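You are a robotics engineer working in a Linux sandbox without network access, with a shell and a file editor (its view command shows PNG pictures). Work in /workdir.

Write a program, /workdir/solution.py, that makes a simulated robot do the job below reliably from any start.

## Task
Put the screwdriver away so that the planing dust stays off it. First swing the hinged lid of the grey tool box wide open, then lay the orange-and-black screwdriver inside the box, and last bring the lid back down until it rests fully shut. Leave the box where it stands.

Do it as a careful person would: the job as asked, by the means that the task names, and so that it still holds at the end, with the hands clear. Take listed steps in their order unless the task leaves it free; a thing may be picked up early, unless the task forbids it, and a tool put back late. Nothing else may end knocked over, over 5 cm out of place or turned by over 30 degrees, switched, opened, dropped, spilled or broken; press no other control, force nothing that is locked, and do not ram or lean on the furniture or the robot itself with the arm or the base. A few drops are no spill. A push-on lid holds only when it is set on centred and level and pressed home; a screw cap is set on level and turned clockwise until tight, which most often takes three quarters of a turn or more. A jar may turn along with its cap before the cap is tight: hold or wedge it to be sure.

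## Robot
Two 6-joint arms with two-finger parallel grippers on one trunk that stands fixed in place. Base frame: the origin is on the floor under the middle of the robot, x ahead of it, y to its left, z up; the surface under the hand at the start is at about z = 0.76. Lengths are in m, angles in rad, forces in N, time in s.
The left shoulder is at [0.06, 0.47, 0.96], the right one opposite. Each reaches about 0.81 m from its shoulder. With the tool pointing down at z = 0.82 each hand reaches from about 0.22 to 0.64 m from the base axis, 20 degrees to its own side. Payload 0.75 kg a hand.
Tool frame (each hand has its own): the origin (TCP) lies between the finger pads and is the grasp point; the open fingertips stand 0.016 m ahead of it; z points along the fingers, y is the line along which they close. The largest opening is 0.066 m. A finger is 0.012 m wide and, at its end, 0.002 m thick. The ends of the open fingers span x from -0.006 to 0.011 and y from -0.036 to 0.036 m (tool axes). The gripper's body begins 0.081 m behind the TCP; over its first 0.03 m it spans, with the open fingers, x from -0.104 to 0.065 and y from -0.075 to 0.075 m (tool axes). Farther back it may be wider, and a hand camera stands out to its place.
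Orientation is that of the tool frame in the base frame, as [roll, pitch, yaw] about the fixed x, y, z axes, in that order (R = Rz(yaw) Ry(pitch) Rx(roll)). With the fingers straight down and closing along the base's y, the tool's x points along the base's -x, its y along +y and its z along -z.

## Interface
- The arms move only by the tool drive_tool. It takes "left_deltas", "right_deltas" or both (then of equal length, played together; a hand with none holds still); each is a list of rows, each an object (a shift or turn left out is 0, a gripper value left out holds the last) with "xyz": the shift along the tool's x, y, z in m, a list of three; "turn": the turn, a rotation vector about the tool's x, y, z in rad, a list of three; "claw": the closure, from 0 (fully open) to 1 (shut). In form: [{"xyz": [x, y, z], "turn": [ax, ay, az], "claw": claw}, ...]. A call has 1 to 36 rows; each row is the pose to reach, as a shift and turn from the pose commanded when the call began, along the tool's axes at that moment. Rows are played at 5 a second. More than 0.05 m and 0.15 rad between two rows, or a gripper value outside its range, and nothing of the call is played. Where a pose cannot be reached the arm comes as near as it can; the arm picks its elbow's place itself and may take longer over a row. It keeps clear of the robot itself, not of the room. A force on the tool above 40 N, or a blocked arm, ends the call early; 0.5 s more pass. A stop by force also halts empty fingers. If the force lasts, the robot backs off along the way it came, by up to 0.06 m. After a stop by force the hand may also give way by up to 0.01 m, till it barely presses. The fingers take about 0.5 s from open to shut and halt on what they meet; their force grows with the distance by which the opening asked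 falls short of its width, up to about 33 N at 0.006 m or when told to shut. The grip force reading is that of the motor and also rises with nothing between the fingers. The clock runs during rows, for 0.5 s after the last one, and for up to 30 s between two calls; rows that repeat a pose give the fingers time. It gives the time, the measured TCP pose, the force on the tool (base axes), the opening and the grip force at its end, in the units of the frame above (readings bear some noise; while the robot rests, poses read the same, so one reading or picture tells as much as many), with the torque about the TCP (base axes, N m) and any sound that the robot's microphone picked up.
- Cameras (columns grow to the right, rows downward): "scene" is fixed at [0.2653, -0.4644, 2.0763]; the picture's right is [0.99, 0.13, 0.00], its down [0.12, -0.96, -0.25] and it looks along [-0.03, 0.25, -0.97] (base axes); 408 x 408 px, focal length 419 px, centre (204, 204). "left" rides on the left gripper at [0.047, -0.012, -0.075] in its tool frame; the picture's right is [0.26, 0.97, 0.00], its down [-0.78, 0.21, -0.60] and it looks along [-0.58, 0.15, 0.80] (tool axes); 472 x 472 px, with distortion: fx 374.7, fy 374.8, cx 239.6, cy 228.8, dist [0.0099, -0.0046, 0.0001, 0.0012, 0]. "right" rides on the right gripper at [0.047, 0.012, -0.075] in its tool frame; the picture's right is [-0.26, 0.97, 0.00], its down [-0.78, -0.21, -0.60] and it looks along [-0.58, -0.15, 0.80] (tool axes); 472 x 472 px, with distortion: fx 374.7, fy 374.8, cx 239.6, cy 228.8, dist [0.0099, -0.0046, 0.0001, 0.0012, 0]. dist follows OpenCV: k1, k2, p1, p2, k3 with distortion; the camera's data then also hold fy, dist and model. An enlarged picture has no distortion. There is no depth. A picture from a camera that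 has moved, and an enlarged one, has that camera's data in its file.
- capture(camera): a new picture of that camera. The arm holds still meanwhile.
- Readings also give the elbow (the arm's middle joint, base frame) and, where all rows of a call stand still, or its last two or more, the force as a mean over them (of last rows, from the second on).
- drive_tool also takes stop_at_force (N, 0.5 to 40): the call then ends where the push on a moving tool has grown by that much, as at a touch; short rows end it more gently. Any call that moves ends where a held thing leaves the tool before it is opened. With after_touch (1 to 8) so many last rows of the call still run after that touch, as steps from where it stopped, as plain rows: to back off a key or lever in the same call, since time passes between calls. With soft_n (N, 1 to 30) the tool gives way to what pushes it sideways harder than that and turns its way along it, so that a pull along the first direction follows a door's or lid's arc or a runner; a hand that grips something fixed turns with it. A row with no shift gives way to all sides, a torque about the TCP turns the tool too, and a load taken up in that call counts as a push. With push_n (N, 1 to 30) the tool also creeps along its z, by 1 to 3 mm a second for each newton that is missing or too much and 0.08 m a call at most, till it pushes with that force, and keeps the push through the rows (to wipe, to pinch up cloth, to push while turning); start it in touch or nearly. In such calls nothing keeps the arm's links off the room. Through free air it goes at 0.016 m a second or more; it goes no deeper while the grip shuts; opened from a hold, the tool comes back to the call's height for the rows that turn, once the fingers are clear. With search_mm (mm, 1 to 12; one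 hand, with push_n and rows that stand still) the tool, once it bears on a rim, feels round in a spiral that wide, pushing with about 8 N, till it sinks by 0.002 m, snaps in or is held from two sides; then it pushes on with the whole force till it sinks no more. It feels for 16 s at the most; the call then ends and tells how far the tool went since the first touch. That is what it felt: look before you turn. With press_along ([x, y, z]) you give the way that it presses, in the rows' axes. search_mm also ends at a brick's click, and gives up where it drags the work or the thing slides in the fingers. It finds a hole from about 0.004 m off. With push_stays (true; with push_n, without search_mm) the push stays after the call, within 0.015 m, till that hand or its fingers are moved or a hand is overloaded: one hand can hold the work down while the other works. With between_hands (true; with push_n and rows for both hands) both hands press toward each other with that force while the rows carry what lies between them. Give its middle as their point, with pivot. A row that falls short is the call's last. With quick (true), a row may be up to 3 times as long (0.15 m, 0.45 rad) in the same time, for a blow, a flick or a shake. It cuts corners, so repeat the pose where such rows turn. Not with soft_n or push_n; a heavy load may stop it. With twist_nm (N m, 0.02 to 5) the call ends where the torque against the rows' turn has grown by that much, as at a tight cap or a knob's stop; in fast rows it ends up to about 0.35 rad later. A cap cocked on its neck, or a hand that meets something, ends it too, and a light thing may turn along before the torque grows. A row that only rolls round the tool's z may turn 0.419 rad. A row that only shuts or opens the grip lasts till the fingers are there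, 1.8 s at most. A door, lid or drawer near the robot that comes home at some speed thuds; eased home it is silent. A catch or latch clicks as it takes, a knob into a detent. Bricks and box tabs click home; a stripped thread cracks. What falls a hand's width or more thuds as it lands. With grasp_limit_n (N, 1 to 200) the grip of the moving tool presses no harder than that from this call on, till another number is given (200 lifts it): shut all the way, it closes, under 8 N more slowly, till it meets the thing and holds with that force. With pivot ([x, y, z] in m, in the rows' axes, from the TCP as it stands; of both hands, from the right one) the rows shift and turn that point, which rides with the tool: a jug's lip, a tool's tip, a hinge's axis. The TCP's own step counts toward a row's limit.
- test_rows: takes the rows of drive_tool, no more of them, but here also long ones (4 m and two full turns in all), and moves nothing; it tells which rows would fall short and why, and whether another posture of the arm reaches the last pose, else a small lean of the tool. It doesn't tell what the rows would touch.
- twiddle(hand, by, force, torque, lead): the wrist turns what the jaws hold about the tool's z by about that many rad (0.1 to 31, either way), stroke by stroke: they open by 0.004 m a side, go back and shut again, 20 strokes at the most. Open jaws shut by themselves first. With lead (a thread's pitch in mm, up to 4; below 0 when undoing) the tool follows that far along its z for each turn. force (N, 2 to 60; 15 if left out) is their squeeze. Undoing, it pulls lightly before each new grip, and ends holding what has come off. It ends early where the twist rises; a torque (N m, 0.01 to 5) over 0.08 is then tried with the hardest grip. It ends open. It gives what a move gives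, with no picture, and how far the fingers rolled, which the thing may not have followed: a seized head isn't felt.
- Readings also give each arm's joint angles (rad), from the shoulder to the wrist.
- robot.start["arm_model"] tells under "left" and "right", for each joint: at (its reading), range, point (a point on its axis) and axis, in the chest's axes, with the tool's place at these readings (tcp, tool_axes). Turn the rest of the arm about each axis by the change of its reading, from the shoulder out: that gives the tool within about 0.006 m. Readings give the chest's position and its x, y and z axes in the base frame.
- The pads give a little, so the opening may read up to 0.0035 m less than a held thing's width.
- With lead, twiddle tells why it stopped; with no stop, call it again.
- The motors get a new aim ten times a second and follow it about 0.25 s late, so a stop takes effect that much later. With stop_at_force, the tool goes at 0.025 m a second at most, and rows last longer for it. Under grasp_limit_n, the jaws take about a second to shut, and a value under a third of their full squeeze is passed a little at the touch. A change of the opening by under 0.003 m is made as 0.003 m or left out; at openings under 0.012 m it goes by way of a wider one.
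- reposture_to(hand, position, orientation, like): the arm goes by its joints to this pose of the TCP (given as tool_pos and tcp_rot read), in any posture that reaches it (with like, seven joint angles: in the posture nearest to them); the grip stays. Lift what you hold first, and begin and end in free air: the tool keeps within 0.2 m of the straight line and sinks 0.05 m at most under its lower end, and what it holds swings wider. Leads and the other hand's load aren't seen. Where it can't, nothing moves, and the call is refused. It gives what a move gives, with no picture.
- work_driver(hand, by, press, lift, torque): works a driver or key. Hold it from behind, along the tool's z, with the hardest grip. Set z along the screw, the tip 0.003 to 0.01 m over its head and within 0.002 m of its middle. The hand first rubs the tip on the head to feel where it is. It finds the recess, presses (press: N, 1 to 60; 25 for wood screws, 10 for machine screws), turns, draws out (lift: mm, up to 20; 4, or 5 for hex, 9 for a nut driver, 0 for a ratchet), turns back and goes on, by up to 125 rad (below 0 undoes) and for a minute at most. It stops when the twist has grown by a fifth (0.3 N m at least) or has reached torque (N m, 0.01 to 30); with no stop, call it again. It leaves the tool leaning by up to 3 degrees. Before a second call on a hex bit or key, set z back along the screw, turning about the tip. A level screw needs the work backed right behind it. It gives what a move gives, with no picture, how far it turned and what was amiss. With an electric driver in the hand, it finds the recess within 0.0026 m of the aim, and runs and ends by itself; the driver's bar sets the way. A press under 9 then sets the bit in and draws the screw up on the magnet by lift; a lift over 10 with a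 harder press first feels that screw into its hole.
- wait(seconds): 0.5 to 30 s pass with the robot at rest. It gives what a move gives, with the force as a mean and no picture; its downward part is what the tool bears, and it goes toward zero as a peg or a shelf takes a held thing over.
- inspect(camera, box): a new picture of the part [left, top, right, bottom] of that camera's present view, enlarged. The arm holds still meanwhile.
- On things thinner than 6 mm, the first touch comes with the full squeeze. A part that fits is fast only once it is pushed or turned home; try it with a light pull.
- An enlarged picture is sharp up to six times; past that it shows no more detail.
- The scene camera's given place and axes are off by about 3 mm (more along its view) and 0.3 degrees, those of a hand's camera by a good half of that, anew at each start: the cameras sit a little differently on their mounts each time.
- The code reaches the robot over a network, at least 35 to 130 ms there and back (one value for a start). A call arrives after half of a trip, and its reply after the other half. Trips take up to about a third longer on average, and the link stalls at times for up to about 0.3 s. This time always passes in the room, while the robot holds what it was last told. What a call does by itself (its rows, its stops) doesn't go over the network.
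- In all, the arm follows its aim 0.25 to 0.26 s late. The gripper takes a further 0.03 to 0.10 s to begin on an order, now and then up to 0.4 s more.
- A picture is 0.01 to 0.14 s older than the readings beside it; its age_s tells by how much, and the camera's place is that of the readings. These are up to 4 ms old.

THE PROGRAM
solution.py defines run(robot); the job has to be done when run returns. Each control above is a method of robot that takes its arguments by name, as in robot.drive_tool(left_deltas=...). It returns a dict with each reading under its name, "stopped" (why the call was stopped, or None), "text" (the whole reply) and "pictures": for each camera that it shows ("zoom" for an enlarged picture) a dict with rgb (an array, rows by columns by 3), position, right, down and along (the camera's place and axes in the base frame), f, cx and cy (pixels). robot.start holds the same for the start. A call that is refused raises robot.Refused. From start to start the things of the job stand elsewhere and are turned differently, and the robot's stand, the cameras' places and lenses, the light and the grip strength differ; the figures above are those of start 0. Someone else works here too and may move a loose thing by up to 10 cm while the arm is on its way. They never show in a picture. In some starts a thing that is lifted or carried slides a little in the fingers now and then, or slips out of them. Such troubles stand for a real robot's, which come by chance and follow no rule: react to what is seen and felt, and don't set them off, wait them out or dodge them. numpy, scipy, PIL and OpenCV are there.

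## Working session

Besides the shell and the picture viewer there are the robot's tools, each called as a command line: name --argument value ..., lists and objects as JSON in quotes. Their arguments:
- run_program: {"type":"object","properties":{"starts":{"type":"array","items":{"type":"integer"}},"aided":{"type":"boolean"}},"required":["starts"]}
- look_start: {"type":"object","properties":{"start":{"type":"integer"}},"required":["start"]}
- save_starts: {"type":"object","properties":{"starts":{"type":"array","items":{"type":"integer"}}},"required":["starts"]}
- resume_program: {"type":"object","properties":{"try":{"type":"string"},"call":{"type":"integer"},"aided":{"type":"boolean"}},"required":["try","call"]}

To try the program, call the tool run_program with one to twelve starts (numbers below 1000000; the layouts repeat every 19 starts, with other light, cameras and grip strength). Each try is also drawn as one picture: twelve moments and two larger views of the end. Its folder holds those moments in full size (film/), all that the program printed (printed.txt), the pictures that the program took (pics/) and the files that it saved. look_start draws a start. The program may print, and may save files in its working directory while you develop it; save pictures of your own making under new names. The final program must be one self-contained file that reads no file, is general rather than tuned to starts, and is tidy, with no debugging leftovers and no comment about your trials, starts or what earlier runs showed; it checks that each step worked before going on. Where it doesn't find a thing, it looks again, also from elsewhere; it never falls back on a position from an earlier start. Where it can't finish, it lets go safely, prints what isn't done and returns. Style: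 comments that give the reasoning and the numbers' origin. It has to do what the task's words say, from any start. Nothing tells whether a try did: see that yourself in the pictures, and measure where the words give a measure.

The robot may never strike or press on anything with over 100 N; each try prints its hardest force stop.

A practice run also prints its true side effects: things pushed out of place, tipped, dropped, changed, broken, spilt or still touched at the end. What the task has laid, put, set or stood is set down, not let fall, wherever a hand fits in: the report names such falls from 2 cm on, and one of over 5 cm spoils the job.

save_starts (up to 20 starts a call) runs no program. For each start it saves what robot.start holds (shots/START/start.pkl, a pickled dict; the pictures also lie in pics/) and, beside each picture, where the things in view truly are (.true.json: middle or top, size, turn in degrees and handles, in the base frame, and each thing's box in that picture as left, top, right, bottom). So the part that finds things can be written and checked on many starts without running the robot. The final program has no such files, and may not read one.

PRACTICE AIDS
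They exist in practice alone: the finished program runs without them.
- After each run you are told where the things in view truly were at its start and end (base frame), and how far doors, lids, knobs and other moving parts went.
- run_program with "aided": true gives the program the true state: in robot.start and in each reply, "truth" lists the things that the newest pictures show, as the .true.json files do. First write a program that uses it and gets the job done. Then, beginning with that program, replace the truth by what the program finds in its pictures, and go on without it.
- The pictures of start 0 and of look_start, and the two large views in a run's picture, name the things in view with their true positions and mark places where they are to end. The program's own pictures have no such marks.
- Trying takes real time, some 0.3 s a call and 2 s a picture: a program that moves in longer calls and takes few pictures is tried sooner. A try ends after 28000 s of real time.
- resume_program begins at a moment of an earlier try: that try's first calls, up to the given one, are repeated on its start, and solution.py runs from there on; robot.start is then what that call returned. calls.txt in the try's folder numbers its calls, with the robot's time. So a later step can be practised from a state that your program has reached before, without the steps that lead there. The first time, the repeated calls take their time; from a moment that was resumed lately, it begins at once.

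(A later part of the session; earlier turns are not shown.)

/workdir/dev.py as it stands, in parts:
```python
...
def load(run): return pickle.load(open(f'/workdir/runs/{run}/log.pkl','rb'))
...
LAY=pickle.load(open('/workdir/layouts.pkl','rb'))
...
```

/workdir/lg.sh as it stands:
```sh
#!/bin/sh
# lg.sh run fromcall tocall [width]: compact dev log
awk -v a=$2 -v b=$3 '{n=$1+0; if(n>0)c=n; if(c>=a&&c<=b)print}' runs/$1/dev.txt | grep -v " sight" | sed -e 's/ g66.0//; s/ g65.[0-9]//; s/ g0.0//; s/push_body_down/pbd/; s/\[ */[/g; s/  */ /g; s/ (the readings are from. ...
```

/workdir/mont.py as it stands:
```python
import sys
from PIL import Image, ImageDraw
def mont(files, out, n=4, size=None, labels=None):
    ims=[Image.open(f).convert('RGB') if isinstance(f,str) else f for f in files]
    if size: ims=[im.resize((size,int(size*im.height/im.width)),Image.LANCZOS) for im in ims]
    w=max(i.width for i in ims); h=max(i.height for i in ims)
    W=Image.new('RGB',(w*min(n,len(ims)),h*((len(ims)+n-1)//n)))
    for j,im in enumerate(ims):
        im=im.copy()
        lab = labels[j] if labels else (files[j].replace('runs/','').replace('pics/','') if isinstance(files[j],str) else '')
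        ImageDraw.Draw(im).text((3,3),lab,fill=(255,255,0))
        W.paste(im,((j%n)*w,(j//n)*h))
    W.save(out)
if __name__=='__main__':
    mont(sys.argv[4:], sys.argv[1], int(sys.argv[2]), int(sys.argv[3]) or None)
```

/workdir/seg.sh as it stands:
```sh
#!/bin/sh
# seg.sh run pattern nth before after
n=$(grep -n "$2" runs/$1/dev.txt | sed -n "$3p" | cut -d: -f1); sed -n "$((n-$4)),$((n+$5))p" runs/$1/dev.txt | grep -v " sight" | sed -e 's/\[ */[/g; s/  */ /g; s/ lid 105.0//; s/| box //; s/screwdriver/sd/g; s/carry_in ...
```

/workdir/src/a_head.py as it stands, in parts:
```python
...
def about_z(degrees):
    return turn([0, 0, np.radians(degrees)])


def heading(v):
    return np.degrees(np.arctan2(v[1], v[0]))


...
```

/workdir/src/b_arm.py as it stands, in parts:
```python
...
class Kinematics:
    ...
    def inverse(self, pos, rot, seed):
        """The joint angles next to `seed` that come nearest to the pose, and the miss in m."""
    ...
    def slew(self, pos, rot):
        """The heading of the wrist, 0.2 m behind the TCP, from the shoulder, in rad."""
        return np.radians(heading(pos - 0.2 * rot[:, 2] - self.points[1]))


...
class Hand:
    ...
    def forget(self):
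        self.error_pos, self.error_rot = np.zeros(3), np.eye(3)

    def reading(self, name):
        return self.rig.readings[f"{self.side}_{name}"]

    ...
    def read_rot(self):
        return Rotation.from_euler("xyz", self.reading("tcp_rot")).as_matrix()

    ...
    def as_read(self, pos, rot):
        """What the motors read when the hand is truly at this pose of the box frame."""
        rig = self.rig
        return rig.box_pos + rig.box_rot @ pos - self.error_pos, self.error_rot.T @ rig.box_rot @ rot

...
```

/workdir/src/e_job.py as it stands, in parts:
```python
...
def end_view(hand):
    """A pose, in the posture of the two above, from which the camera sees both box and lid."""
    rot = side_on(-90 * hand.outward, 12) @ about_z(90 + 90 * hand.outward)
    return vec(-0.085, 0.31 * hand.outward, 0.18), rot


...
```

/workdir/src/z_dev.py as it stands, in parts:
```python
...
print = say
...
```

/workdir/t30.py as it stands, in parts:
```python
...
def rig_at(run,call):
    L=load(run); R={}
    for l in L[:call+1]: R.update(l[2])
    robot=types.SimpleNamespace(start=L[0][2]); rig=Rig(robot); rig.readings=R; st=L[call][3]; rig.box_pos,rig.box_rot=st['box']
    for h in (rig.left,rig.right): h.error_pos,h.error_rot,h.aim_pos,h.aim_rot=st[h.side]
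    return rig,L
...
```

View /workdir/runs/065_start115/film.png

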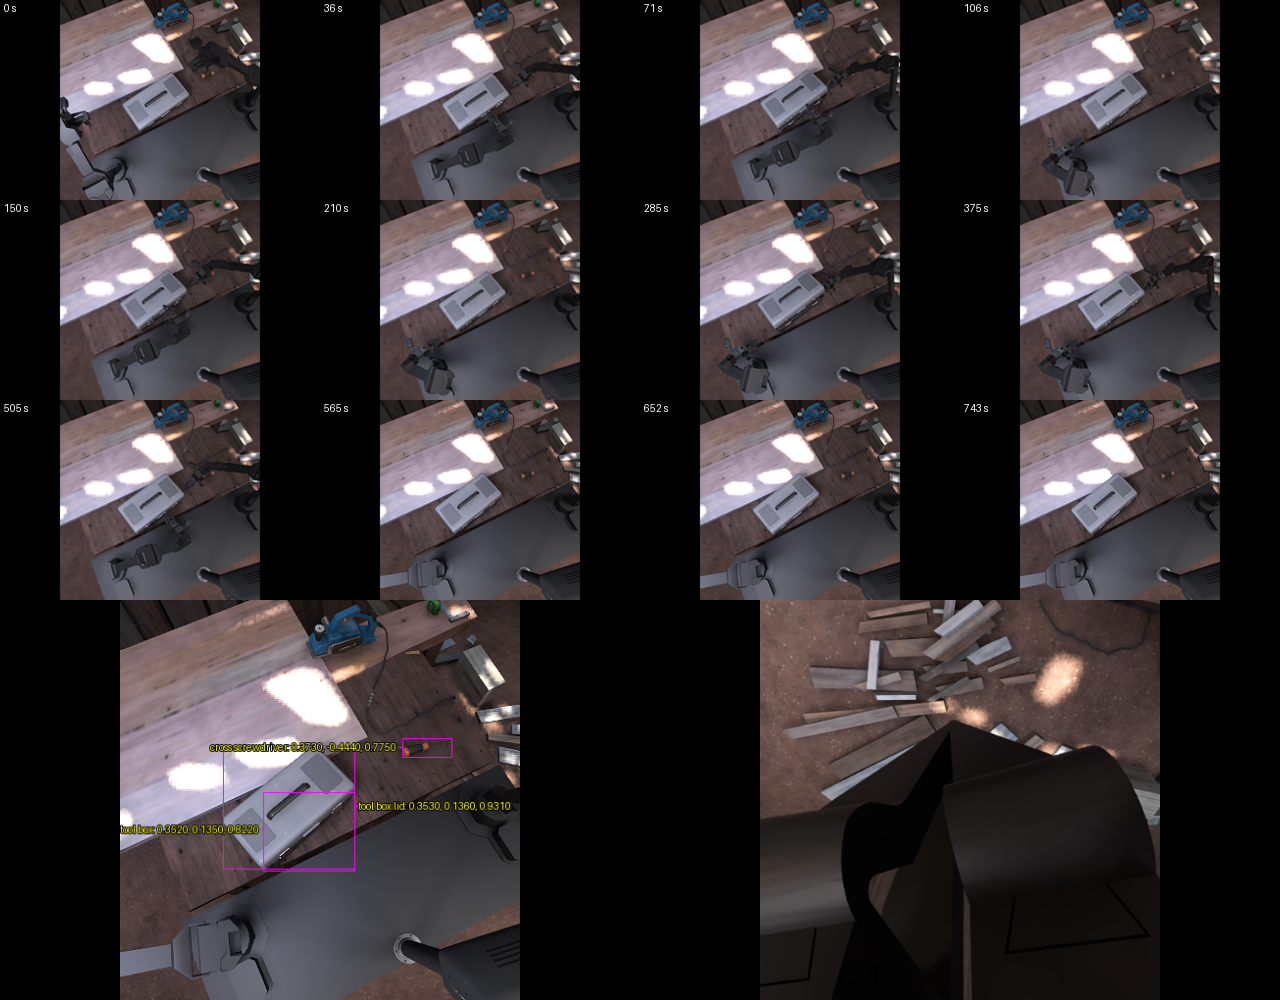

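```bash
cd /workdir; cat dev.py | head -40; cat t30.py | head -40; python3 - <<'E'
import pickle
L=pickle.load(open('layouts.pkl','rb'))
print(type(L))
for k,v in (L.items() if isinstance(L,dict) else enumerate(L)): print(k,v)
E
grep -l "meet the robot" runs/05[5-9]*/dev.txt runs/06*/dev.txt | tr '\n' ' '
```

```text
import pickle, glob, sys, time, types
exec(''.join(open(f'/workdir/src/{n}.py').read() for n in ('a_head','b_arm','c_box')))
import os
for n in ('d_driver','e_job'):
    if os.path.exists(f'/workdir/src/{n}.py'): exec(open(f'/workdir/src/{n}.py').read())
from PIL import Image
from mont import mont
np.set_printoptions(precision=3, suppress=True, linewidth=220)
def load(run): return pickle.load(open(f'/workdir/runs/{run}/log.pkl','rb'))
def scene_runs(): return sorted([g[5:] for g in glob.glob('runs/008_*')+glob.glob('runs/009_*')],key=lambda s:int(s.split('start')[1]))
LAY=pickle.load(open('/workdir/layouts.pkl','rb'))
def tr(r,name):
    for t in r.get('truth') or []:
        if t['name']==name: return t
def draw(fit,state,k=1.0):
    im=cv2.resize((255*(fit.photo.rgb/255.)**.6).astype('uint8'),None,fx=k,fy=k)
    px=fit.edges(state)[0]; c,r=np.clip(px,0,np.subtract(fit.hidden.shape[::-1],1)).astype(int).T; px=px[~fit.hidden[r,c]]
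    off,cl,w,_=fit.match(state,3,1.2)
    for u,o in zip(px,cl*np.exp(-.5*(off/1.5)**2)): cv2.circle(im,tuple(int(round(a)) for a in (u+.5)*k-.5),1,(0,255,0) if o>.25 else (255,0,0),-1)
    return Image.fromarray(im)
def walk(run):
    """yields (i, control, kw, merged readings, state, next state)"""
    L=load(run); R={}; T={}
    for i,(c,kw,r,st) in enumerate(L):
        R.update(r)
        for t in r.get('truth') or []: T[t['name']]=t
        yield i,c,kw,dict(R,truth=list(T.values())),st,(L[i+1][3] if i+1<len(L) else st)
from dev import *
def rig_at(run,call):
    L=load(run); R={}
    for l in L[:call+1]: R.update(l[2])
    robot=types.SimpleNamespace(start=L[0][2]); rig=Rig(robot); rig.readings=R; st=L[call][3]; rig.box_pos,rig.box_rot=st['box']
    for h in (rig.left,rig.right): h.error_pos,h.error_rot,h.aim_pos,h.aim_rot=st[h.side]
    return rig,L
if __name__=='__main__':
    rig,L=rig_at('062_start134',371); print(np.degrees(rig.right.angles))
    seen=Sighting(vec(-46.4,-269.8,13.3)/1000,-174,False)
    for tw in (0,-10,10,-20,20,180):
        for lean,roll in ((0,-18),(-6,-18),(12,-18),(12,-24),(0,18)):
            h=Hold(tw,lean,roll); p=grasp_pose(seen,h); a=wrist_angle(rig.right,*p); print(tuple(h),round(clearance(rig,*p,False)*1000),a and round(np.degrees(a)),end=' | ')
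        print()
    rig,L=rig_at('062_start148',204)
    Image.fromarray(np.hstack([L[i][2]['pictures']['right']['rgb'] for i in (186,204,206,208)])).save('view/a.png')
<class 'list'>
0 (array([0.335, 0.026, 0.76 ]), array([[ 0.98480775,  0.17364818,  0.        ],
       [-0.17364818,  0.98480775,  0.        ],
       [ 0.        , -0.        ,  1.        ]]), {'name': 'cross screwdriver', 'centre': [0.409, -0.5, 0.775], 'size': [0.204, 0.034, 0.031], 'yaw': -123.0, 'tilt': 0, 'foot_top_z': [0.76, 0.791], 'handles': [[0.44, -0.453, 0.775]]})
1 (array([0.333, 0.064, 0.76 ]), array([[ 0.98768834, -0.15643447,  0.        ],
       [ 0.15643447,  0.98768834,  0.        ],
       [ 0.        ,  0.        ,  1.        ]]), {'name': 'cross screwdriver', 'centre': [0.373, -0.444, 0.775], 'size': [0.204, 0.034, 0.031], 'yaw': -98.0, 'tilt': 0, 'foot_top_z': [0.76, 0.791], 'handles': [[0.38, -0.388, 0.775]]})
2 (array([0.364, 0.057, 0.76 ]), array([[ 0.99756405, -0.06975647,  0.        ],
       [ 0.06975647,  0.99756405,  0.        ],
       [ 0.        ,  0.        ,  1.        ]]), {'name': 'cross screwdriver', 'centre': [0.422, -0.384, 0.775], 'size': [0.204, 0.034, 0.031], 'yaw': -98.0, 'tilt': 0, 'foot_top_z': [0.76, 0.791], 'handles': [[0.43, -0.328, 0.775]]})
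3 (array([0.379, 0.034, 0.76 ]), array([[ 0.99939083, -0.0348995 ,  0.        ],
       [ 0.0348995 ,  0.99939083,  0.        ],
       [ 0.        ,  0.        ,  1.        ]]), {'name': 'cross screwdriver', 'centre': [0.335, -0.326, 0.775], 'size': [0.204, 0.034, 0.031], 'yaw': -46.0, 'tilt': 0, 'foot_top_z': [0.76, 0.791], 'handles': [[0.295, -0.286, 0.775]]})
4 (array([0.355, 0.154, 0.76 ]), array([[ 0.9945219 , -0.10452846,  0.        ],
       [ 0.10452846,  0.9945219 ,  0.        ],
       [ 0.        ,  0.        ,  1.        ]]), {'name': 'cross screwdriver', 'centre': [0.409, -0.226, 0.775], 'size': [0.204, 0.034, 0.031], 'yaw': -93.0, 'tilt': 0, 'foot_top_z': [0.76, 0.791], 'handles': [[0.412, -0.17, 0.775]]})
5 (array([0.37 , 0.016, 0.76 ]), array([[ 0.9998477 ,  0.01745241,  0.        ],
       [-0.01745241,  0.9998477 ,  0.        ],
       [ 0.        , -0.        ,  1.        ]]), {'name': 'cross screwdriver', 'centre': [0.372, -0.476, 0.775], 'size': [0.204, 0.034, 0.031], 'yaw': 117.0, 'tilt': 0, 'foot_top_z': [0.76, 0.791], 'handles': [[0.398, -0.526, 0.775]]})
6 (array([ 0.403, -0.038,  0.76 ]), array([[ 0.9998477 ,  0.01745241,  0.        ],
       [-0.01745241,  0.9998477 ,  0.        ],
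       [ 0.        , -0.        ,  1.        ]]), {'name': 'cross screwdriver', 'centre': [0.331, -0.413, 0.775], 'size': [0.204, 0.034, 0.031], 'yaw': -62.0, 'tilt': 0, 'foot_top_z': [0.76, 0.791], 'handles': [[0.304, -0.363, 0.775]]})
7 (array([ 0.365, -0.048,  0.76 ]), array([[ 0.98162718, -0.190809  ,  0.        ],
       [ 0.190809  ,  0.98162718,  0.        ],
       [ 0.        ,  0.        ,  1.        ]]), {'name': 'cross screwdriver', 'centre': [0.369, -0.394, 0.775], 'size': [0.204, 0.034, 0.031], 'yaw': -123.0, 'tilt': 0, 'foot_top_z': [0.76, 0.791], 'handles': [[0.4, -0.347, 0.775]]})
8 (array([ 0.365, -0.022,  0.76 ]), array([[ 0.99862953, -0.05233596,  0.        ],
       [ 0.05233596,  0.99862953,  0.        ],
       [ 0.        ,  0.        ,  1.        ]]), {'name': 'cross screwdriver', 'centre': [0.313, -0.323, 0.775], 'size': [0.204, 0.034, 0.031], 'yaw': -18.0, 'tilt': 0, 'foot_top_z': [0.76, 0.791], 'handles': [[0.259, -0.306, 0.775]]})
9 (array([0.392, 0.014, 0.76 ]), array([[ 0.98480775,  0.17364818,  0.        ],
       [-0.17364818,  0.98480775,  0.        ],
       [ 0.        , -0.        ,  1.        ]]), {'name': 'cross screwdriver', 'centre': [0.313, -0.398, 0.775], 'size': [0.204, 0.034, 0.031], 'yaw': -99.0, 'tilt': 0, 'foot_top_z': [0.76, 0.791], 'handles': [[0.322, -0.342, 0.775]]})
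10 (array([0.394, 0.015, 0.76 ]), array([[ 0.99862953, -0.05233596,  0.        ],
       [ 0.05233596,  0.99862953,  0.        ],
       [ 0.        ,  0.        ,  1.        ]]), {'name': 'cross screwdriver', 'centre': [0.417, -0.255, 0.775], 'size': [0.204, 0.034, 0.031], 'yaw': 172.0, 'tilt': 0, 'foot_top_z': [0.76, 0.791], 'handles': [[0.473, -0.262, 0.775]]})
11 (array([0.391, 0.001, 0.76 ]), array([[ 0.99756405, -0.06975647,  0.        ],
       [ 0.06975647,  0.99756405,  0.        ],
       [ 0.        ,  0.        ,  1.        ]]), {'name': 'cross screwdriver', 'centre': [0.367, -0.338, 0.775], 'size': [0.204, 0.034, 0.031], 'yaw': 148.0, 'tilt': 0, 'foot_top_z': [0.76, 0.791], 'handles': [[0.415, -0.368, 0.775]]})
12 (array([0.305, 0.051, 0.76 ]), array([[ 0.9998477 ,  0.01745241,  0.        ],
       [-0.01745241,  0.9998477 ,  0.        ],
       [ 0.        , -0.        ,  1.        ]]), {'name': 'cross screwdriver', 'centre': [0.287, -0.301, 0.775], 'size': [0.204, 0.034, 0.031], 'yaw': -33.0, 'tilt': 0, 'foot_top_z': [0.76, 0.791], 'handles': [[0.239, -0.27, 0.775]]})
13 (array([0.373, 0.025, 0.76 ]), array([[1., 0., 0.],
       [0., 1., 0.],
       [0., 0., 1.]]), {'name': 'cross screwdriver', 'centre': [0.307, -0.29, 0.775], 'size': [0.204, 0.034, 0.031], 'yaw': 64.0, 'tilt': 0, 'foot_top_z': [0.76, 0.791], 'handles': [[0.282, -0.341, 0.775]]})
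14 (array([0.366, 0.   , 0.76 ]), array([[ 0.98768834, -0.15643447,  0.        ],
       [ 0.15643447,  0.98768834,  0.        ],
       [ 0.        ,  0.        ,  1.        ]]), {'name': 'cross screwdriver', 'centre': [0.409, -0.368, 0.775], 'size': [0.204, 0.034, 0.031], 'yaw': 81.0, 'tilt': 0, 'foot_top_z': [0.76, 0.791], 'handles': [[0.4, -0.424, 0.775]]})
15 (array([0.323, 0.171, 0.76 ]), array([[ 0.99756405, -0.06975647,  0.        ],
       [ 0.06975647,  0.99756405,  0.        ],
       [ 0.        ,  0.        ,  1.        ]]), {'name': 'cross screwdriver', 'centre': [0.326, -0.216, 0.775], 'size': [0.204, 0.034, 0.031], 'yaw': -1.0, 'tilt': 0, 'foot_top_z': [0.76, 0.791], 'handles': [[0.27, -0.215, 0.775]]})
16 (array([0.373, 0.025, 0.76 ]), array([[1., 0., 0.],
       [0., 1., 0.],
       [0., 0., 1.]]), {'name': 'cross screwdriver', 'centre': [0.326, -0.273, 0.775], 'size': [0.204, 0.034, 0.031], 'yaw': 152.0, 'tilt': 0, 'foot_top_z': [0.76, 0.791], 'handles': [[0.376, -0.3, 0.775]]})
17 (array([ 0.425, -0.012,  0.76 ]), array([[ 0.99939083,  0.0348995 ,  0.        ],
       [-0.0348995 ,  0.99939083,  0.        ],
       [ 0.        , -0.        ,  1.        ]]), {'name': 'cross screwdriver', 'centre': [0.477, -0.363, 0.768], 'size': [0.204, 0.034, 0.031], 'yaw': -157.0, 'tilt': 157, 'foot_top_z': [0.736, 0.8], 'handles': [[0.529, -0.341, 0.775]]})
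18 (array([0.373, 0.025, 0.76 ]), array([[1., 0., 0.],
       [0., 1., 0.],
       [0., 0., 1.]]), {'name': 'cross screwdriver', 'centre': [0.339, -0.34, 0.775], 'size': [0.204, 0.034, 0.031], 'yaw': -119.0, 'tilt': 0, 'foot_top_z': [0.76, 0.791], 'handles': [[0.366, -0.291, 0.775]]})
runs/060_start134/dev.txt runs/061_start134/dev.txt runs/063_start134/dev.txt runs/065_start115/dev.txt 
```

```bash
cd /workdir; for r in runs/05[3-9]*/ runs/06*/; do [ -f $r/dev.txt ] && grep -B1 "meet the robot" $r/dev.txt | grep -v '^--' | paste - - | sed -e "s#^#$(basename $r) #" -e 's/out of reach, approached as far as the arm can//; s/\[ */[/g; s/  */ /g; s/lag.*| box//; s/the arm would meet the robot.s body//' | head -4 | cut -c1-190; done | head -70
```

```text
053_start107 116 close_in r [-121 -290 95] p90  [0.313, 0.067] -91 t0 lid 105.0 sd [-73 -328 15] y-33 t0	 !! 116 right hand : row 2 (row 2: ; short by 0.02 m and 0.0 rad)
053_start107 118 straddle r [-119 -292 94] p90  [0.313, 0.067] -91 t0 lid 105.0 sd [-73 -328 15] y-33 t0	 !! 118 right hand : row 1 (row 1: ; short by 0.021 m and 0.0 rad)
053_start107 119 straddle r [-119 -292 94] p90  [0.313, 0.067] -91 t0 lid 105.0 sd [-73 -328 15] y-33 t0	 !! 119 right hand : row 1 (row 1: ; short by 0.006 m and 0.0 rad)
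053_start107 120 straddle r [-119 -292 94] p90  [0.313, 0.067] -91 t0 lid 105.0 sd [-73 -328 15] y-33 t0	 !! 120 right hand : row 1 (row 1: ; short by 0.006 m and 0.0 rad)
060_start134 92 withdraw l [-89 314 199] p11  [0.343, 0.071] -78 t0 lid 105.0	 !! 92 left hand : row 1 (row 1: ; short by 0.014 m and 0.0 rad)
061_start134 94 withdraw l [-101 322 201] p12  [0.343, 0.066] -79 t0 lid 105.0	 !! 94 left hand : row 1 (row 1: ; short by 0.005 m and 0.0 rad)
061_start134 210 come_to_see l [-85 318 219] p12  [0.325, 0.065] -80 t0 lid 105.0	 !! 210 left hand : row 4 (row 4: ; short by 0.01 m and 0.0 rad)
061_start134 239 withdraw l [-83 309 186] p12  [0.327, 0.069] -80 t0 lid 2.3	 !! 239 left hand : row 1 (row 1: ; short by 0.013 m and 0.0 rad)
063_start134 96 withdraw l [-95 324 199] p12  [0.349, 0.067] -79 t0 lid 105.0	 !! 96 left hand : row 2 (row 2: ; short by 0.016 m and 0.0 rad)
063_start134 219 come_to_see l [-86 319 218] p12  [0.325, 0.07] -81 t0 lid 105.0	 !! 219 left hand : row 4 (row 4: ; short by 0.01 m and 0.0 rad)
063_start134 249 withdraw l [-86 312 186] p12  [0.328, 0.074] -80 t0 lid 2.3	 !! 249 left hand : row 1 (row 1: ; short by 0.011 m and 0.0 rad)
063_start134 250 withdraw l [-86 312 186] p12  [0.328, 0.074] -80 t0 lid 2.3	 !! 250 left hand : row 1 (row 1: ; short by 0.023 m and 0.0 rad)
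065_start115 69 come_to_see l [-85 321 237] p12  [0.342, 0.069] -79 t0 lid 25.3	 !! 69 left hand : row 4 (row 4: ; short by 0.028 m and 0.0 rad)
065_start115 80 withdraw l [-85 320 236] p12  [0.343, 0.071] -79 t0 lid 2.3	 !! 80 left hand : row 1 (row 1: ; short by 0.015 m and 0.0 rad)
065_start115 155 come_to_see l [-85 324 239] p12  [0.344, 0.08] -79 t0 lid 25.8	 !! 155 left hand : row 3 (row 3: ; short by 0.003 m and 0.0 rad)
065_start115 166 withdraw l [-85 323 237] p12  [0.345, 0.081] -79 t0 lid 2.3	 !! 166 left hand : row 1 (row 1: ; short by 0.015 m and 0.0 rad)
```

```bash
cd /workdir; cat > t33.py <<'E'
from t30 import *
rig,L=rig_at('065_start115',68)
print(rig.left.kinematics.points, rig.box_pos, heading(rig.box_rot[:,0]))
for c in (68,69):
    rig,L=rig_at('065_start115',c); h=rig.left
    print(c,h.read_pos,h.read_pos-0.2*h.read_rot[:,2],np.degrees(h.angles),h.reading('elbow'))
for i,(p,R,sd) in enumerate(LAY):
    rig.box_pos,rig.box_rot=p+[0.005,0.008,0],about_z(2)@R
    s='%2d %s %3d '%(i,p[:2],heading(R[:,0]))
    for h in (rig.left,rig.right):
        h.forget()
        pos,rot=h.as_read(*end_view(h)); w=pos-0.2*rot[:,2]
        a,m=min((h.kinematics.inverse(pos,rot,[h.kinematics.slew(pos,rot),0.1,1.6,r,1.4,sp]) for r in (0,-1.2,1.2) for sp in (0,-2,2)),key=lambda f:20*f[1]+(f[0][4]<0)+.1*abs(f[0][3]))
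        s+=' | w-sh %s %.0f q %s m%.0f'%(((w-h.kinematics.points[1])*1000).round().astype(int),1000*np.linalg.norm((w-h.kinematics.points[1])[:2]),np.degrees(a).round().astype(int),m*1000)
    print(s)
E
python3 t33.py; ./lg.sh 065_start122 165 235 150 | grep -v "^$" | head -90
```

```text
[[0.06  0.47  0.912]
 [0.06  0.47  0.96 ]
 [0.031 0.47  1.264]
 [0.212 0.47  1.351]
 [0.302 0.47  1.394]
 [0.301 0.47  1.289]] [0.323 0.063 0.76 ] 9.858718080969622
68 [0.183 0.385 1.069] [0.149 0.578 1.112] [-50.478 -37.185 151.49   58.499 119.29  -36.383] [-0.0249, 0.3669, 1.2349]
69 [0.184 0.364 0.997] [0.15  0.557 1.039] [-43.774 -26.986 163.006  56.608 103.075 -53.572] [-0.0001, 0.4121, 1.2539]
 0 [0.335 0.026] -10  | w-sh [266  77  22] 277 q [-16  13 137  63  91 -62] m0 | w-sh [125  15  22] 126 q [  7  -6 167 100  74 -71] m0
 1 [0.333 0.064]   9  | w-sh [98 82 22] 128 q [-40  -6 167  59  88 -73] m0 | w-sh [291  29  22] 293 q [  6  15 133  79  83 -58] m0
 2 [0.364 0.057]   4  | w-sh [172  89  22] 193 q [-27   3 154  66  87 -68] m0 | w-sh [277  23  22] 278 q [  5  13 136  83  80 -59] m0
 3 [0.379 0.034]   2  | w-sh [204  70  22] 216 q [-19   5 149  71  85 -66] m0 | w-sh [274   2  22] 274 q [  0  12 137  81  81 -59] m0
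 4 [0.355 0.154]   6  | w-sh [145 181  22] 232 q [-51   7 146  46  97 -71] m0 | w-sh [286 119  22] 310 q [ 23  17 129  95  72 -55] m0
 5 [0.37  0.016]  -1  | w-sh [221  58  22] 229 q [-15   7 147  72  85 -64] m0 | w-sh [239 -13  22] 239 q [ -3   8 145  81  81 -63] m0
 6 [ 0.403 -0.038]  -1  | w-sh [254   4  22] 254 q [ -1  10 141  84  79 -61] m0 | w-sh [272 -67  22] 280 q [-14  13 136  71  87 -60] m0
 7 [ 0.365 -0.048]  11  | w-sh [113 -36  22] 119 q [ 18  -7 168 116  69 -73] m0 | w-sh [341 -82  22] 351 q [-13  21 120  62  96 -56] m0
 8 [ 0.365 -0.022]   3  | w-sh [181  12  22] 182 q [ -4   1 156  86  78 -67] m0 | w-sh [269 -55  22] 275 q [-12  12 137  70  88 -61] m0
 9 [0.392 0.014] -10  | w-sh [323  65  22] 330 q [-11  19 125  67  91 -56] m0 | w-sh [182   3  22] 182 q [  1   1 156  94  75 -67] m0
10 [0.394 0.015]   3  | w-sh [210  49  22] 216 q [-13   6 149  78  83 -65] m0 | w-sh [298 -18  22] 299 q [ -3  15 132  76  84 -57] m0
11 [0.391 0.001]   4  | w-sh [199  33  22] 201 q [ -9   4 152  82  80 -66] m0 | w-sh [304 -33  22] 306 q [ -6  16 130  73  87 -57] m0
12 [0.305 0.051]  -1  | w-sh [156  93  22] 182 q [-31   1 156  58  90 -71] m0 | w-sh [174  22  22] 175 q [  7   1 157  91  77 -67] m0
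13 [0.373 0.025]   0  | w-sh [215  65  22] 225 q [-17   7 147  71  86 -65] m0 | w-sh [251  -5  22] 251 q [ -1  10 142  81  81 -61] m0
14 [0.366 0.   ]   9  | w-sh [131  18  22] 132 q [ -8  -5 166  89  78 -70] m0 | w-sh [324 -35  22] 326 q [ -6  18 126  69  90 -56] m0
15 [0.323 0.171]   4  | w-sh [131 203  22] 241 q [-57   9 144  38 100 -73] m0 | w-sh [236 137  22] 273 q [ 30  12 137 105  68 -60] m0
16 [0.373 0.025]   0  | w-sh [215  65  22] 225 q [-17   7 147  71  86 -65] m0 | w-sh [251  -5  22] 251 q [ -1  10 142  81  81 -61] m0
17 [ 0.425 -0.012]  -2  | w-sh [285  32  22] 287 q [ -6  14 135  78  83 -58] m0 | w-sh [285 -40  22] 288 q [ -8  14 134  77  84 -58] m0
18 [0.373 0.025]   0  | w-sh [215  65  22] 225 q [-17   7 147  71  86 -65] m0 | w-sh [251  -5  22] 251 q [ -1  10 142  81  81 -61] m0
165 withdraw r [-33 -128 274] p87 lag [1 1 16] F [-1 -1 -8] |[0.363, -0.023] -88 t0
166 withdraw r [-30 -327 285] p88 lag [-3 -2 4] F [14 7 6] |[0.363, -0.023] -88 t0
167 swing r [-231 -663 390] p88 lag [191 350 -101] F [0 0 -10] |[0.363, -0.023] -88 t0
 .. 168 box_in_photo 32/0.44 62/0.75 (array([0.355 , -0.0263]), np.float64(2.1), 103)
== stow_sd call 168 t 225 box [0.363, -0.023] -88.0
169 swing r [-19 -331 301] p90 lag [-202 -336 99] F [3 1 7] |[0.363, -0.023] -88 t0
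170 come_to_see r [-4 -205 235] p89 lag [3 6 4] F [-12 -10 -5] |[0.363, -0.023] -88 t0 sd [77 -85 19] y109 t22
172 look_into_box r [0 -145 191] p89 lag [3 6 6] F [-12 -12 -3] |[0.363, -0.023] -88 t0 sd [77 -85 19] y109 t22
 .. 174 sd_from_hand (array([69. , -89.3, 18. ]), 109, True)
175 withdraw r [4 -140 262] p88 lag [-1 1 24] F [-1 0 -10] |[0.363, -0.023] -88 t0 sd [77 -85 19] y109 t22
176 withdraw r [5 -326 276] p89 lag [-2 -3 10] F [16 6 6] |[0.363, -0.023] -88 t0 sd [77 -85 19] y109 t22
177 swing r [-232 -663 390] p88 lag [227 352 -105] F [1 -2 -9] |[0.363, -0.023] -88 t0
 .. 177 plan_hold (0, -21, -30)
178 swing r [64 -91 254] p55 lag [-277 -579 146] F [-11 -17 -4] |[0.363, -0.023] -88 t0
179 close_in r [-13 -179 204] p54 lag [0 0 12] F [8 14 -1] |[0.363, -0.023] -88 t0 sd [77 -85 19] y109 t22
 .. 180 sd_from_hand (array([73.8, -67.6, 18.3]), 109, True)
 .. 180 plan_hold (0, -18, -33)
181 close_in r [41 -93 75] p53 lag [4 5 8] F [-8 -12 5] |[0.363, -0.023] -88 t0 sd [77 -85 19] y109 t22
 .. 182 sd_from_hand (array([68.8, -79. , 19.2]), 107, True)
 .. 182 plan_hold (0, -21, -30)
183 take_hold r [39 -67 76] p53 lag [1 5 7] F [-8 -15 3] g53.8 |[0.363, -0.023] -88 t0 sd [77 -85 19] y109 t22
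184 take_hold r [36 -66 68] p54 lag [1 5 7] F [-8 -18 3] g53.8 |[0.363, -0.023] -88 t0 sd [77 -85 19] y109 t22
185 touch_down r [40 -68 57] p54 lag [5 3 6] F [-7 -10 6] g53.8 |[0.363, -0.023] -88 t0 sd [77 -85 19] y109 t22
186 touch_down r [50 -71 50] p54 lag [3 2 4] F [-4 -5 6] g53.8 |[0.363, -0.023] -88 t0 sd [77 -85 19] y109 t22
187 touch_down r [54 -72 41] p54 lag [4 1 3] F [-3 -2 5] g53.8 |[0.363, -0.023] -88 t0 sd [77 -85 19] y109 t22
188 touch_down r [59 -79 30] p54 lag [5 4 6] F [-10 -14 6] g53.8 |[0.363, -0.023] -88 t0 sd [77 -85 19] y109 t22
189 touch_down r [67 -75 30] p53 lag [5 0 -3] F [-14 -13 15] g53.5 |[0.365, -0.022] -87 t0 sd [80 -84 19] y110 t22
190 ease_off r [68 -75 30] p53 lag [5 0 3] F [-5 -2 8] g53.5 |[0.366, -0.022] -87 t0
191 move_jaws r [69 -75 28] p54 lag [4 0 4] F [-3 -2 6] g32.7 |[0.366, -0.022] -87 t0 sd [83 -83 20] y110 t20
192 carry_into_box r [34 -76 57] p54 lag [1 5 25] F [9 15 -10] g32.7 |[0.366, -0.022] -87 t0 sd [52 -75 47] y109 t22
193 carry_into_box r [32 -67 217] p53 lag [0 1 29] F [-1 -1 -10] g32.7 |[0.366, -0.022] -87 t0 sd [49 -66 206] y109 t21
194 carry_into_box r [-38 -326 240] p88 lag [-2 -4 9] F [13 6 1] g32.7 |[0.366, -0.022] -87 t0 sd [-32 -320 223] y89 t55
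195 carry_into_box r [-42 -332 229] p89 lag [0 -1 0] F [3 2 7] g32.7 |[0.366, -0.022] -87 t0 sd [-37 -327 212] y90 t55
196 carry_into_box r [-2 -140 170] p90 lag [2 3 6] F [-12 -13 -4] g32.7 |[0.366, -0.022] -87 t0 sd [4 -136 152] y90 t52
197 carry_into_box r [-2 -96 129] p89 lag [5 4 7] F [-12 -14 -1] g32.7 |[0.366, -0.022] -87 t0 sd [5 -92 111] y90 t52
198 carry_into_box r [3 -90 115] p89 lag [1 -1 2] F [3 4 5] g32.7 |[0.366, -0.022] -87 t0 sd [11 -85 98] y91 t51
199 lower r [0 -96 83] p90 lag [1 0 1] F [3 4 5] g32.7 |[0.366, -0.022] -87 t0 sd [8 -92 66] y91 t52
200 touch_down r [0 -96 75] p90 lag [0 0 1] F [3 3 6] g32.7 |[0.366, -0.022] -87 t0 sd [8 -92 57] y91 t52
201 touch_down r [-2 -98 62] p89 lag [2 3 6] F [-9 -11 2] g32.7 |[0.366, -0.022] -87 t0 sd [5 -94 45] y90 t52
202 touch_down r [1 -94 52] p90 lag [1 2 3] F [0 -1 4] g32.7 |[0.366, -0.022] -87 t0 sd [8 -90 35] y90 t52
203 touch_down r [2 -92 47] p89 lag [-1 -1 -1] F [2 4 9] g32.7 |[0.366, -0.022] -87 t0 sd [9 -88 29] y90 t51
204 touch_down r [2 -91 45] p89 lag [-2 -5 -5] F [4 7 11] g32.7 |[0.366, -0.022] -87 t0 sd [9 -87 28] y90 t50
205 touch_down r [0 -93 44] p90 lag [-2 -7 -6] F [6 8 9] g32.7 |[0.366, -0.022] -87 t0 sd [7 -90 27] y90 t50
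206 touch_down r [0 -94 44] p90 lag [-2 -8 -7] F [6 11 10] g32.7 |[0.366, -0.022] -87 t0 sd [7 -90 26] y90 t50
207 ease_off r [-4 -101 42] p88 lag [2 0 5] F [3 5 2] g32.7 |[0.366, -0.022] -87 t0
208 move_jaws r [-4 -102 42] p88 lag [1 1 5] F [3 3 2] g54.5 |[0.366, -0.022] -87 t0
209 let_go r [-2 -100 112] p87 lag [3 6 26] F [-2 -2 -10] g54.5 |[0.366, -0.022] -87 t0 sd [-4 -93 19] y91 t22
210 look_into_box r [3 -136 201] p89 lag [0 -3 18] F [14 14 -1] |[0.366, -0.022] -87 t0 sd [-4 -93 19] y91 t22
 .. 212 sd_from_hand (array([-17.2, -96.2, 16.6]), 89, True)
213 withdraw r [-1 -138 276] p89 lag [0 -1 22] F [-1 0 -9] |[0.366, -0.022] -87 t0
214 withdraw r [4 -328 288] p88 lag [-4 -3 10] F [15 5 6] |[0.366, -0.022] -87 t0
215 swing r [-232 -662 389] p88 lag [227 350 -91] F [1 0 -10] |[0.366, -0.022] -87 t0
 .. 216 box_in_photo 34/0.45 63/0.76 (array([0.3583, -0.0251]), np.float64(2.7), 103)
== shut_lid call 216 t 290 box [0.366, -0.022] -87.0
217 swing l [-83 342 306] p12 lag [-113 382 91] F [13 5 2] |[0.366, -0.022] -87 t0
218 come_to_see l [-86 309 185] p12 lag [-1 -1 -1] F [4 2 6] |[0.366, -0.022] -87 t0
220 swing r [-85 -341 309] p13 lag [-143 -324 90] F [1 -2 7] |[0.366, -0.022] -87 t0
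221 come_to_see r [-84 -310 182] p12 lag [-1 1 -1] F [3 -2 6] |[0.366, -0.022] -87 t0
223 shut_lid l [210 277 249] p8 lag [3 -1 7] F [-18 2 2] r [63 -281 298] p8 lag [4 1 6] F [-14 0 0] g0.0 |[0.366, -0.022] -87 t0
224 shut_lid l [234 180 241] p8 lag [2 0 10] F [-18 6 2] |[0.366, -0.022] -87 t0
225 shut_lid r [85 -184 290] p8 lag [3 1 7] F [-14 -4 1] |[0.366, -0.022] -87 t0
226 carry_lid l [214 182 246] p9 lag [-4 -2 29] F [21 -4 -7] r [92 -183 292] p8 lag [3 1 7] F [-15 -4 -1] g0.0 |[0.366, -0.022] -87 t0 lid 103.7
227 carry_lid l [191 182 280] p8 lag [-6 -3 28] F [22 -3 -4] r [83 -184 279] p9 lag [-4 1 18] F [16 4 -4] g0.0 |[0.366, -0.022] -87 t0 lid 94.0
228 carry_lid l [166 180 294] p8 lag [-6 -3 24] F [20 -4 -3] r [52 -183 287] p8 lag [-4 1 16] F [17 4 -4] g0.0 |[0.366, -0.022] -87 t0 lid 85.6
229 carry_lid l [142 179 301] p8 lag [-6 -1 20] F [19 -3 -2] r [30 -184 278] p8 lag [-4 1 14] F [16 3 -5] g0.0 |[0.366, -0.022] -87 t0 lid 77.4
230 carry_lid l [117 179 302] p8 lag [-4 0 18] F [17 -5 -2] r [8 -183 265] p8 lag [-3 0 13] F [14 2 -6] g0.0 |[0.366, -0.022] -87 t0 lid 69.1
231 carry_lid l [94 179 303] p8 lag [-4 2 17] F [16 -5 -3] r [-9 -184 251] p8 lag [-4 1 10] F [11 2 -4] g0.0 |[0.366, -0.021] -87 t0 lid 54.1
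232 carry_lid l [70 181 300] p8 lag [-4 1 15] F [16 -4 -3] r [-28 -183 241] p7 lag [-2 0 0] F [2 0 6] g0.0 |[0.366, -0.021] -87 t0 lid 47.3
233 shut_lid l [68 275 319] p7 lag [-4 3 10] F [15 -2 -1] |[0.366, -0.021] -87 t0 lid 47.1
234 lower_lid r [-40 -183 212] p8 lag [0 0 1] F [2 -1 6] |[0.366, -0.021] -87 t0 lid 38.1
235 lower_lid r [-50 -183 190] p8 lag [1 0 2] F [2 0 5] |[0.366, -0.021] -87 t0 lid 29.9
```

```bash
cd /workdir; grep -l "DEV DROP" runs/*/printed.txt | while read f; do echo "$f $(grep 'DEV DROP' $f) $(grep -c Trying $f)"; done; ls runs/065_start122; cat runs/065_start122/printed.txt
```

```text
runs/060_start133/printed.txt DEV DROP False 1
runs/060_start134/printed.txt DEV DROP False 6
runs/060_start137/printed.txt DEV DROP False 3
runs/060_start138/printed.txt DEV DROP False 6
runs/060_start139/printed.txt DEV DROP False 1
runs/060_start142/printed.txt DEV DROP False 1
runs/060_start144/printed.txt DEV DROP False 4
runs/060_start147/printed.txt DEV DROP True 1
runs/060_start148/printed.txt DEV DROP False 7
runs/060_start150/printed.txt DEV DROP False 1
runs/062_start134/printed.txt DEV DROP False 7
runs/062_start137/printed.txt DEV DROP False 3
runs/062_start138/printed.txt DEV DROP False 2
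runs/062_start142/printed.txt DEV DROP False 1
runs/062_start144/printed.txt DEV DROP False 2
runs/062_start148/printed.txt DEV DROP False 6
runs/063_start121/printed.txt DEV DROP False 1
runs/063_start131/printed.txt DEV DROP False 1
runs/063_start134/printed.txt DEV DROP False 1
runs/063_start144/printed.txt DEV DROP False 1
runs/063_start148/printed.txt DEV DROP False 2
runs/065_start122/printed.txt DEV DROP True 1
runs/065_start126/printed.txt DEV DROP True 3
runs/065_start130/printed.txt DEV DROP True 1
runs/065_start135/printed.txt DEV DROP True 2
runs/065_start139/printed.txt DEV DROP True 1
calls.txt
dev.txt
film
film.png
log.pkl
pics
printed.txt
solution.py
DEV DROP True
Trying to lay the screwdriver in the box: the handle slipped.
The screwdriver lies in the tool box and the lid is shut.
```

```bash
cd /workdir; for s in 122 126 130 135 139; do echo == $s; grep -B2 '!!' runs/065_start$s/dev.txt | grep -v '^--' | grep -v " sight" | sed -e 's/\[ */[/g; s/  */ /g; s/ (the readings are from.*//; s/approached as far as the arm can//' | cut -c1-170 | head -14; done
```

```text
== 122
153 touch_down r [-106 -273 24] p67 lag [-1 1 -1] F [2 -4 15] g54.1 | box [0.363, -0.023] -88 t0 lid 105.0 sd [-106 -276 15] y-18 t0
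154 touch_down r [-106 -274 24] p67 lag [-1 4 -6] F [-3 -5 5] g53.8 | box [0.363, -0.023] -88 t0 lid 105.0 sd [-106 -276 15] y-18 t0
 !! 154 stopped in row 1 (right hand): the force on the tool passed its limit at 45 N
== 126
186 carry_into_box r [-36 -73 63] p59 lag [2 3 9] F [-15 -27 0] g33.0 | box [0.301, 0.052] -91 t0 lid 105.0 sd [-35 -79 65] y70 t173
187 carry_into_box r [-28 -63 159] p62 lag [0 -6 70] F [5 11 0] g33.0 | box [0.301, 0.052] -91 t0 lid 105.0 sd [-29 -69 159] y69 t175
 !! 187 stopped in row 7 (right hand): the force on the tool passed its limit at 40 N
Trying to lay the screwdriver in the box: the hand did not get down into the box.
196 withdraw r [-50 -91 227] p61 lag [0 1 68] F [-12 -22 -15] g54.0 | box [0.301, 0.052] -91 t0 lid 105.0
 !! 196 right hand out of reach, : row 4 (row 4: joint 5 at its end (1 is at the shoulder); short by 0.008 m and 0.0 rad)
 .. 208 plan_hold (0, -24, 24)
209 swing r [41 -211 284] p58 lag [-197 -534 116] F [19 18 9] g65.9 | box [0.3, 0.055] -91 t1 lid 105.0
 !! 209 stopped (right hand): the force on the tool passed its limit at 57 N
212 ease_off r [-29 -118 76] p58 lag [-9 4 -1] F [-9 -14 -3] g65.9 | box [0.299, 0.055] -90 t0 lid 105.0
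213 withdraw r [-31 -116 244] p57 lag [-7 2 35] F [-8 -12 -13] g65.9 | box [0.299, 0.055] -90 t0 lid 105.0
 !! 213 right hand out of reach, : row 7 (row 7: joint 5 at its end (1 is at the shoulder); short by 0.027 m and 0.0 rad)
== 130
== 135
198 move_jaws r [9 -136 22] p74 lag [3 -2 3] F [-7 -7 6] g33.6 | box [0.363, 0.056] -86 t0 lid 105.0 sd [13 -131 19] y98 t22
199 carry_into_box r [-7 -120 58] p66 lag [3 8 28] F [7 11 1] g0.0 | box [0.363, 0.056] -86 t0 lid 105.0 sd [1 -130 19] y96 t22
 !! 199 stopped in row 4 (right hand): the held thing left the tool; the commanded pose is now the measured one
== 139
```

```bash
cd /workdir; for s in 122 130 139; do echo == $s; ./seg.sh 065_start$s "take_hold" 1 0 17 140; done
```

```text
== 122
142 take_hold r [-105 -295 107] p67 lag [6 0 2] F [-13 -3 0] g54.1 [0.363, -0.023] -88 t0 sd [-106 -276 15] y-18 t0
143 take_hold r [-93 -294 78] p67 lag [1 0 -2] F [2 1 7] g54.1 [0.363, -0.023] -88 t0 sd [-106 -276 15] y-18 t0
144 take_hold r [-96 -293 75] p66 lag [-2 -1 -1] F [4 0 7] g54.1 [0.363, -0.023] -88 t0 sd [-106 -276 15] y-18 t0
145 touch_down r [-99 -293 70] p66 lag [-2 1 -1] F [4 -1 8] g54.1 [0.363, -0.023] -88 t0 sd [-106 -276 15] y-18 t0
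146 touch_down r [-101 -289 64] p67 lag [-1 1 0] F [2 -2 6] g54.1 [0.363, -0.023] -88 t0 sd [-106 -276 15] y-18 t0
147 touch_down r [-101 -286 58] p67 lag [-1 1 0] F [2 -1 7] g54.1 [0.363, -0.023] -88 t0 sd [-106 -276 15] y-18 t0
148 touch_down r [-101 -283 52] p67 lag [-1 0 -1] F [4 -1 7] g54.1 [0.363, -0.023] -88 t0 sd [-106 -276 15] y-18 t0
149 touch_down r [-101 -282 46] p67 lag [-2 0 -1] F [4 0 7] g54.1 [0.363, -0.023] -88 t0 sd [-106 -276 15] y-18 t0
150 touch_down r [-103 -279 40] p67 lag [-2 0 -1] F [4 0 7] g54.1 [0.363, -0.023] -88 t0 sd [-106 -276 15] y-18 t0
151 touch_down r [-104 -277 35] p67 lag [-1 0 -1] F [4 0 6] g54.1 [0.363, -0.023] -88 t0 sd [-106 -276 15] y-18 t0
152 touch_down r [-104 -275 29] p67 lag [-2 0 -1] F [5 0 7] g54.1 [0.363, -0.023] -88 t0 sd [-106 -276 15] y-18 t0
153 touch_down r [-106 -273 24] p67 lag [-1 1 -1] F [2 -4 15] g54.1 [0.363, -0.023] -88 t0 sd [-106 -276 15] y-18 t0
154 touch_down r [-106 -274 24] p67 lag [-1 4 -6] F [-3 -5 5] g53.8 [0.363, -0.023] -88 t0 sd [-106 -276 15] y-18 t0
 !! 154 stopped in row 1 (right hand): the force on the tool passed its limit at 45 N
155 ease_off r [-107 -274 24] p67 lag [1 0 3] F [1 0 -7] g54.1 [0.363, -0.023] -88 t0
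156 move_jaws r [-107 -274 24] p66 lag [1 0 3] F [4 3 0] g33.3 [0.363, -0.023] -88 t0 sd [-104 -272 16] y-20 t3
157 cib r [-108 -302 77] p69 lag [6 0 7] F [-2 0 -12] g33.3 [0.363, -0.023] -88 t0 sd [-100 -293 66] y-20 t4
158 cib r [-101 -302 217] p69 lag [4 0 10] F [1 2 -11] g33.3 [0.363, -0.023] -88 t0 sd [-92 -295 206] y-21 t4
== 130
148 take_hold r [0 -339 63] p80 lag [4 4 11] F [13 4 -4] g53.9 [0.373, 0.027] -90 t0 sd [3 -327 15] y152 t0
149 take_hold r [2 -336 73] p79 lag [4 3 11] F [11 3 -6] g53.9 [0.373, 0.027] -90 t0 sd [3 -327 15] y152 t0
150 touch_down r [7 -332 66] p79 lag [-1 1 0] F [2 1 5] g53.9 [0.373, 0.027] -90 t0 sd [3 -327 15] y152 t0
151 touch_down r [3 -334 58] p79 lag [-1 0 1] F [0 -1 4] g53.9 [0.373, 0.027] -90 t0 sd [3 -327 15] y152 t0
152 touch_down r [-1 -334 49] p79 lag [1 2 2] F [-2 -2 4] g53.9 [0.373, 0.027] -90 t0 sd [3 -327 15] y152 t0
153 touch_down r [2 -331 41] p79 lag [1 2 1] F [0 -1 5] g53.9 [0.373, 0.027] -90 t0 sd [3 -327 15] y152 t0
154 touch_down r [3 -329 34] p79 lag [0 1 0] F [3 0 6] g53.9 [0.373, 0.027] -90 t0 sd [3 -327 15] y152 t0
155 touch_down r [2 -328 26] p79 lag [-1 1 1] F [3 0 6] g53.9 [0.373, 0.027] -90 t0 sd [3 -327 15] y152 t0
156 touch_down r [1 -327 21] p79 lag [0 1 -2] F [3 -1 16] g54.2 [0.373, 0.027] -90 t0 sd [3 -327 15] y152 t0
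157 touch_down r [1 -327 21] p79 lag [0 2 -7] F [-6 -6 28] g55.2 [0.373, 0.027] -90 t0 sd [3 -327 15] y152 t0
158 ease_off r [1 -328 21] p79 lag [0 3 3] F [-1 -3 4] g53.9 [0.373, 0.027] -90 t0
159 move_jaws r [-1 -327 21] p79 lag [2 2 3] F [-2 -2 2] g31.3 [0.373, 0.027] -90 t0 sd [1 -326 15] y151 t0
160 cib r [-10 -338 73] p79 lag [8 1 15] F [-1 1 -9] g31.3 [0.373, 0.027] -90 t0 sd [-2 -337 62] y152 t2
161 cib r [0 -338 219] p79 lag [4 1 15] F [2 0 -10] g31.3 [0.373, 0.027] -90 t0 sd [8 -336 208] y151 t1
162 cib r [-35 -329 225] p85 lag [-1 0 11] F [13 6 0] g31.3 [0.373, 0.027] -90 t0 sd [-29 -329 214] y128 t8
163 cib r [-41 -331 221] p85 lag [0 1 10] F [14 6 1] g31.3 [0.373, 0.027] -90 t0 sd [-36 -331 210] y90 t9
164 cib r [-3 -129 178] p84 lag [3 5 7] F [-11 -14 -3] g31.3 [0.373, 0.027] -90 t0 sd [1 -128 167] y90 t8
165 holds_handle r [12 -129 160] p84 lag [5 4 7] F [-8 -10 0] g31.3 [0.373, 0.027] -90 t0 sd [17 -129 148] y90 t8
== 139
145 take_hold r [-86 -318 78] p83 lag [6 0 1] F [-10 -3 0] g54.0 [0.402, -0.039] -92 t0 sd [-86 -320 15] y-62 t0
146 take_hold r [-82 -319 78] p83 lag [5 1 1] F [-11 -3 1] g54.0 [0.402, -0.039] -92 t0 sd [-86 -320 15] y-62 t0
147 touch_down r [-81 -318 70] p84 lag [4 2 1] F [-7 -3 5] g54.0 [0.402, -0.039] -92 t0 sd [-86 -320 15] y-62 t0
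148 touch_down r [-79 -315 64] p83 lag [0 1 -1] F [1 1 8] g54.0 [0.402, -0.039] -92 t0 sd [-86 -320 15] y-62 t0
149 touch_down r [-82 -316 56] p83 lag [-1 1 0] F [-2 0 5] g54.0 [0.402, -0.039] -92 t0 sd [-86 -320 15] y-62 t0
150 touch_down r [-82 -314 51] p83 lag [-1 1 -1] F [3 0 8] g54.0 [0.402, -0.039] -92 t0 sd [-86 -320 15] y-62 t0
151 touch_down r [-83 -314 45] p83 lag [-1 1 -1] F [2 0 7] g54.0 [0.402, -0.039] -92 t0 sd [-86 -320 15] y-62 t0
152 touch_down r [-84 -313 38] p83 lag [0 1 0] F [0 -2 7] g54.0 [0.402, -0.039] -92 t0 sd [-86 -320 15] y-62 t0
153 touch_down r [-83 -312 30] p83 lag [0 1 0] F [2 -2 7] g54.0 [0.402, -0.039] -92 t0 sd [-86 -320 15] y-62 t0
154 touch_down r [-82 -311 24] p83 lag [-1 1 0] F [3 -1 7] g54.0 [0.402, -0.039] -92 t0 sd [-86 -320 15] y-62 t0
155 touch_down r [-83 -309 17] p83 lag [0 -1 -1] F [3 1 7] g54.0 [0.402, -0.039] -92 t0 sd [-86 -320 15] y-62 t0
156 touch_down r [-83 -310 16] p83 lag [0 -1 -6] F [-3 -2 32] g55.0 [0.402, -0.039] -92 t0 sd [-86 -320 15] y-62 t0
157 touch_down r [-83 -310 16] p83 lag [0 -2 -7] F [-11 -3 32] g54.5 [0.402, -0.039] -92 t0 sd [-86 -320 15] y-62 t0
158 ease_off r [-85 -311 17] p84 lag [2 0 2] F [-2 2 -2] g54.5 [0.402, -0.039] -92 t0
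159 move_jaws r [-85 -313 16] p84 lag [1 1 2] F [2 0 0] g31.0 [0.402, -0.039] -92 t0 sd [-83 -320 15] y-64 t0
160 cib r [-83 -331 72] p86 lag [7 1 11] F [0 2 -12] g31.0 [0.402, -0.039] -92 t0 sd [-85 -324 66] y-64 t2
161 cib r [-73 -328 218] p86 lag [3 -1 12] F [1 1 -10] g31.0 [0.402, -0.039] -92 t0 sd [-75 -323 212] y-65 t1
162 cib r [-41 -332 228] p88 lag [4 1 4] F [-12 -3 -4] g31.0 [0.402, -0.039] -92 t0 sd [-40 -322 222] y-15 t5
```

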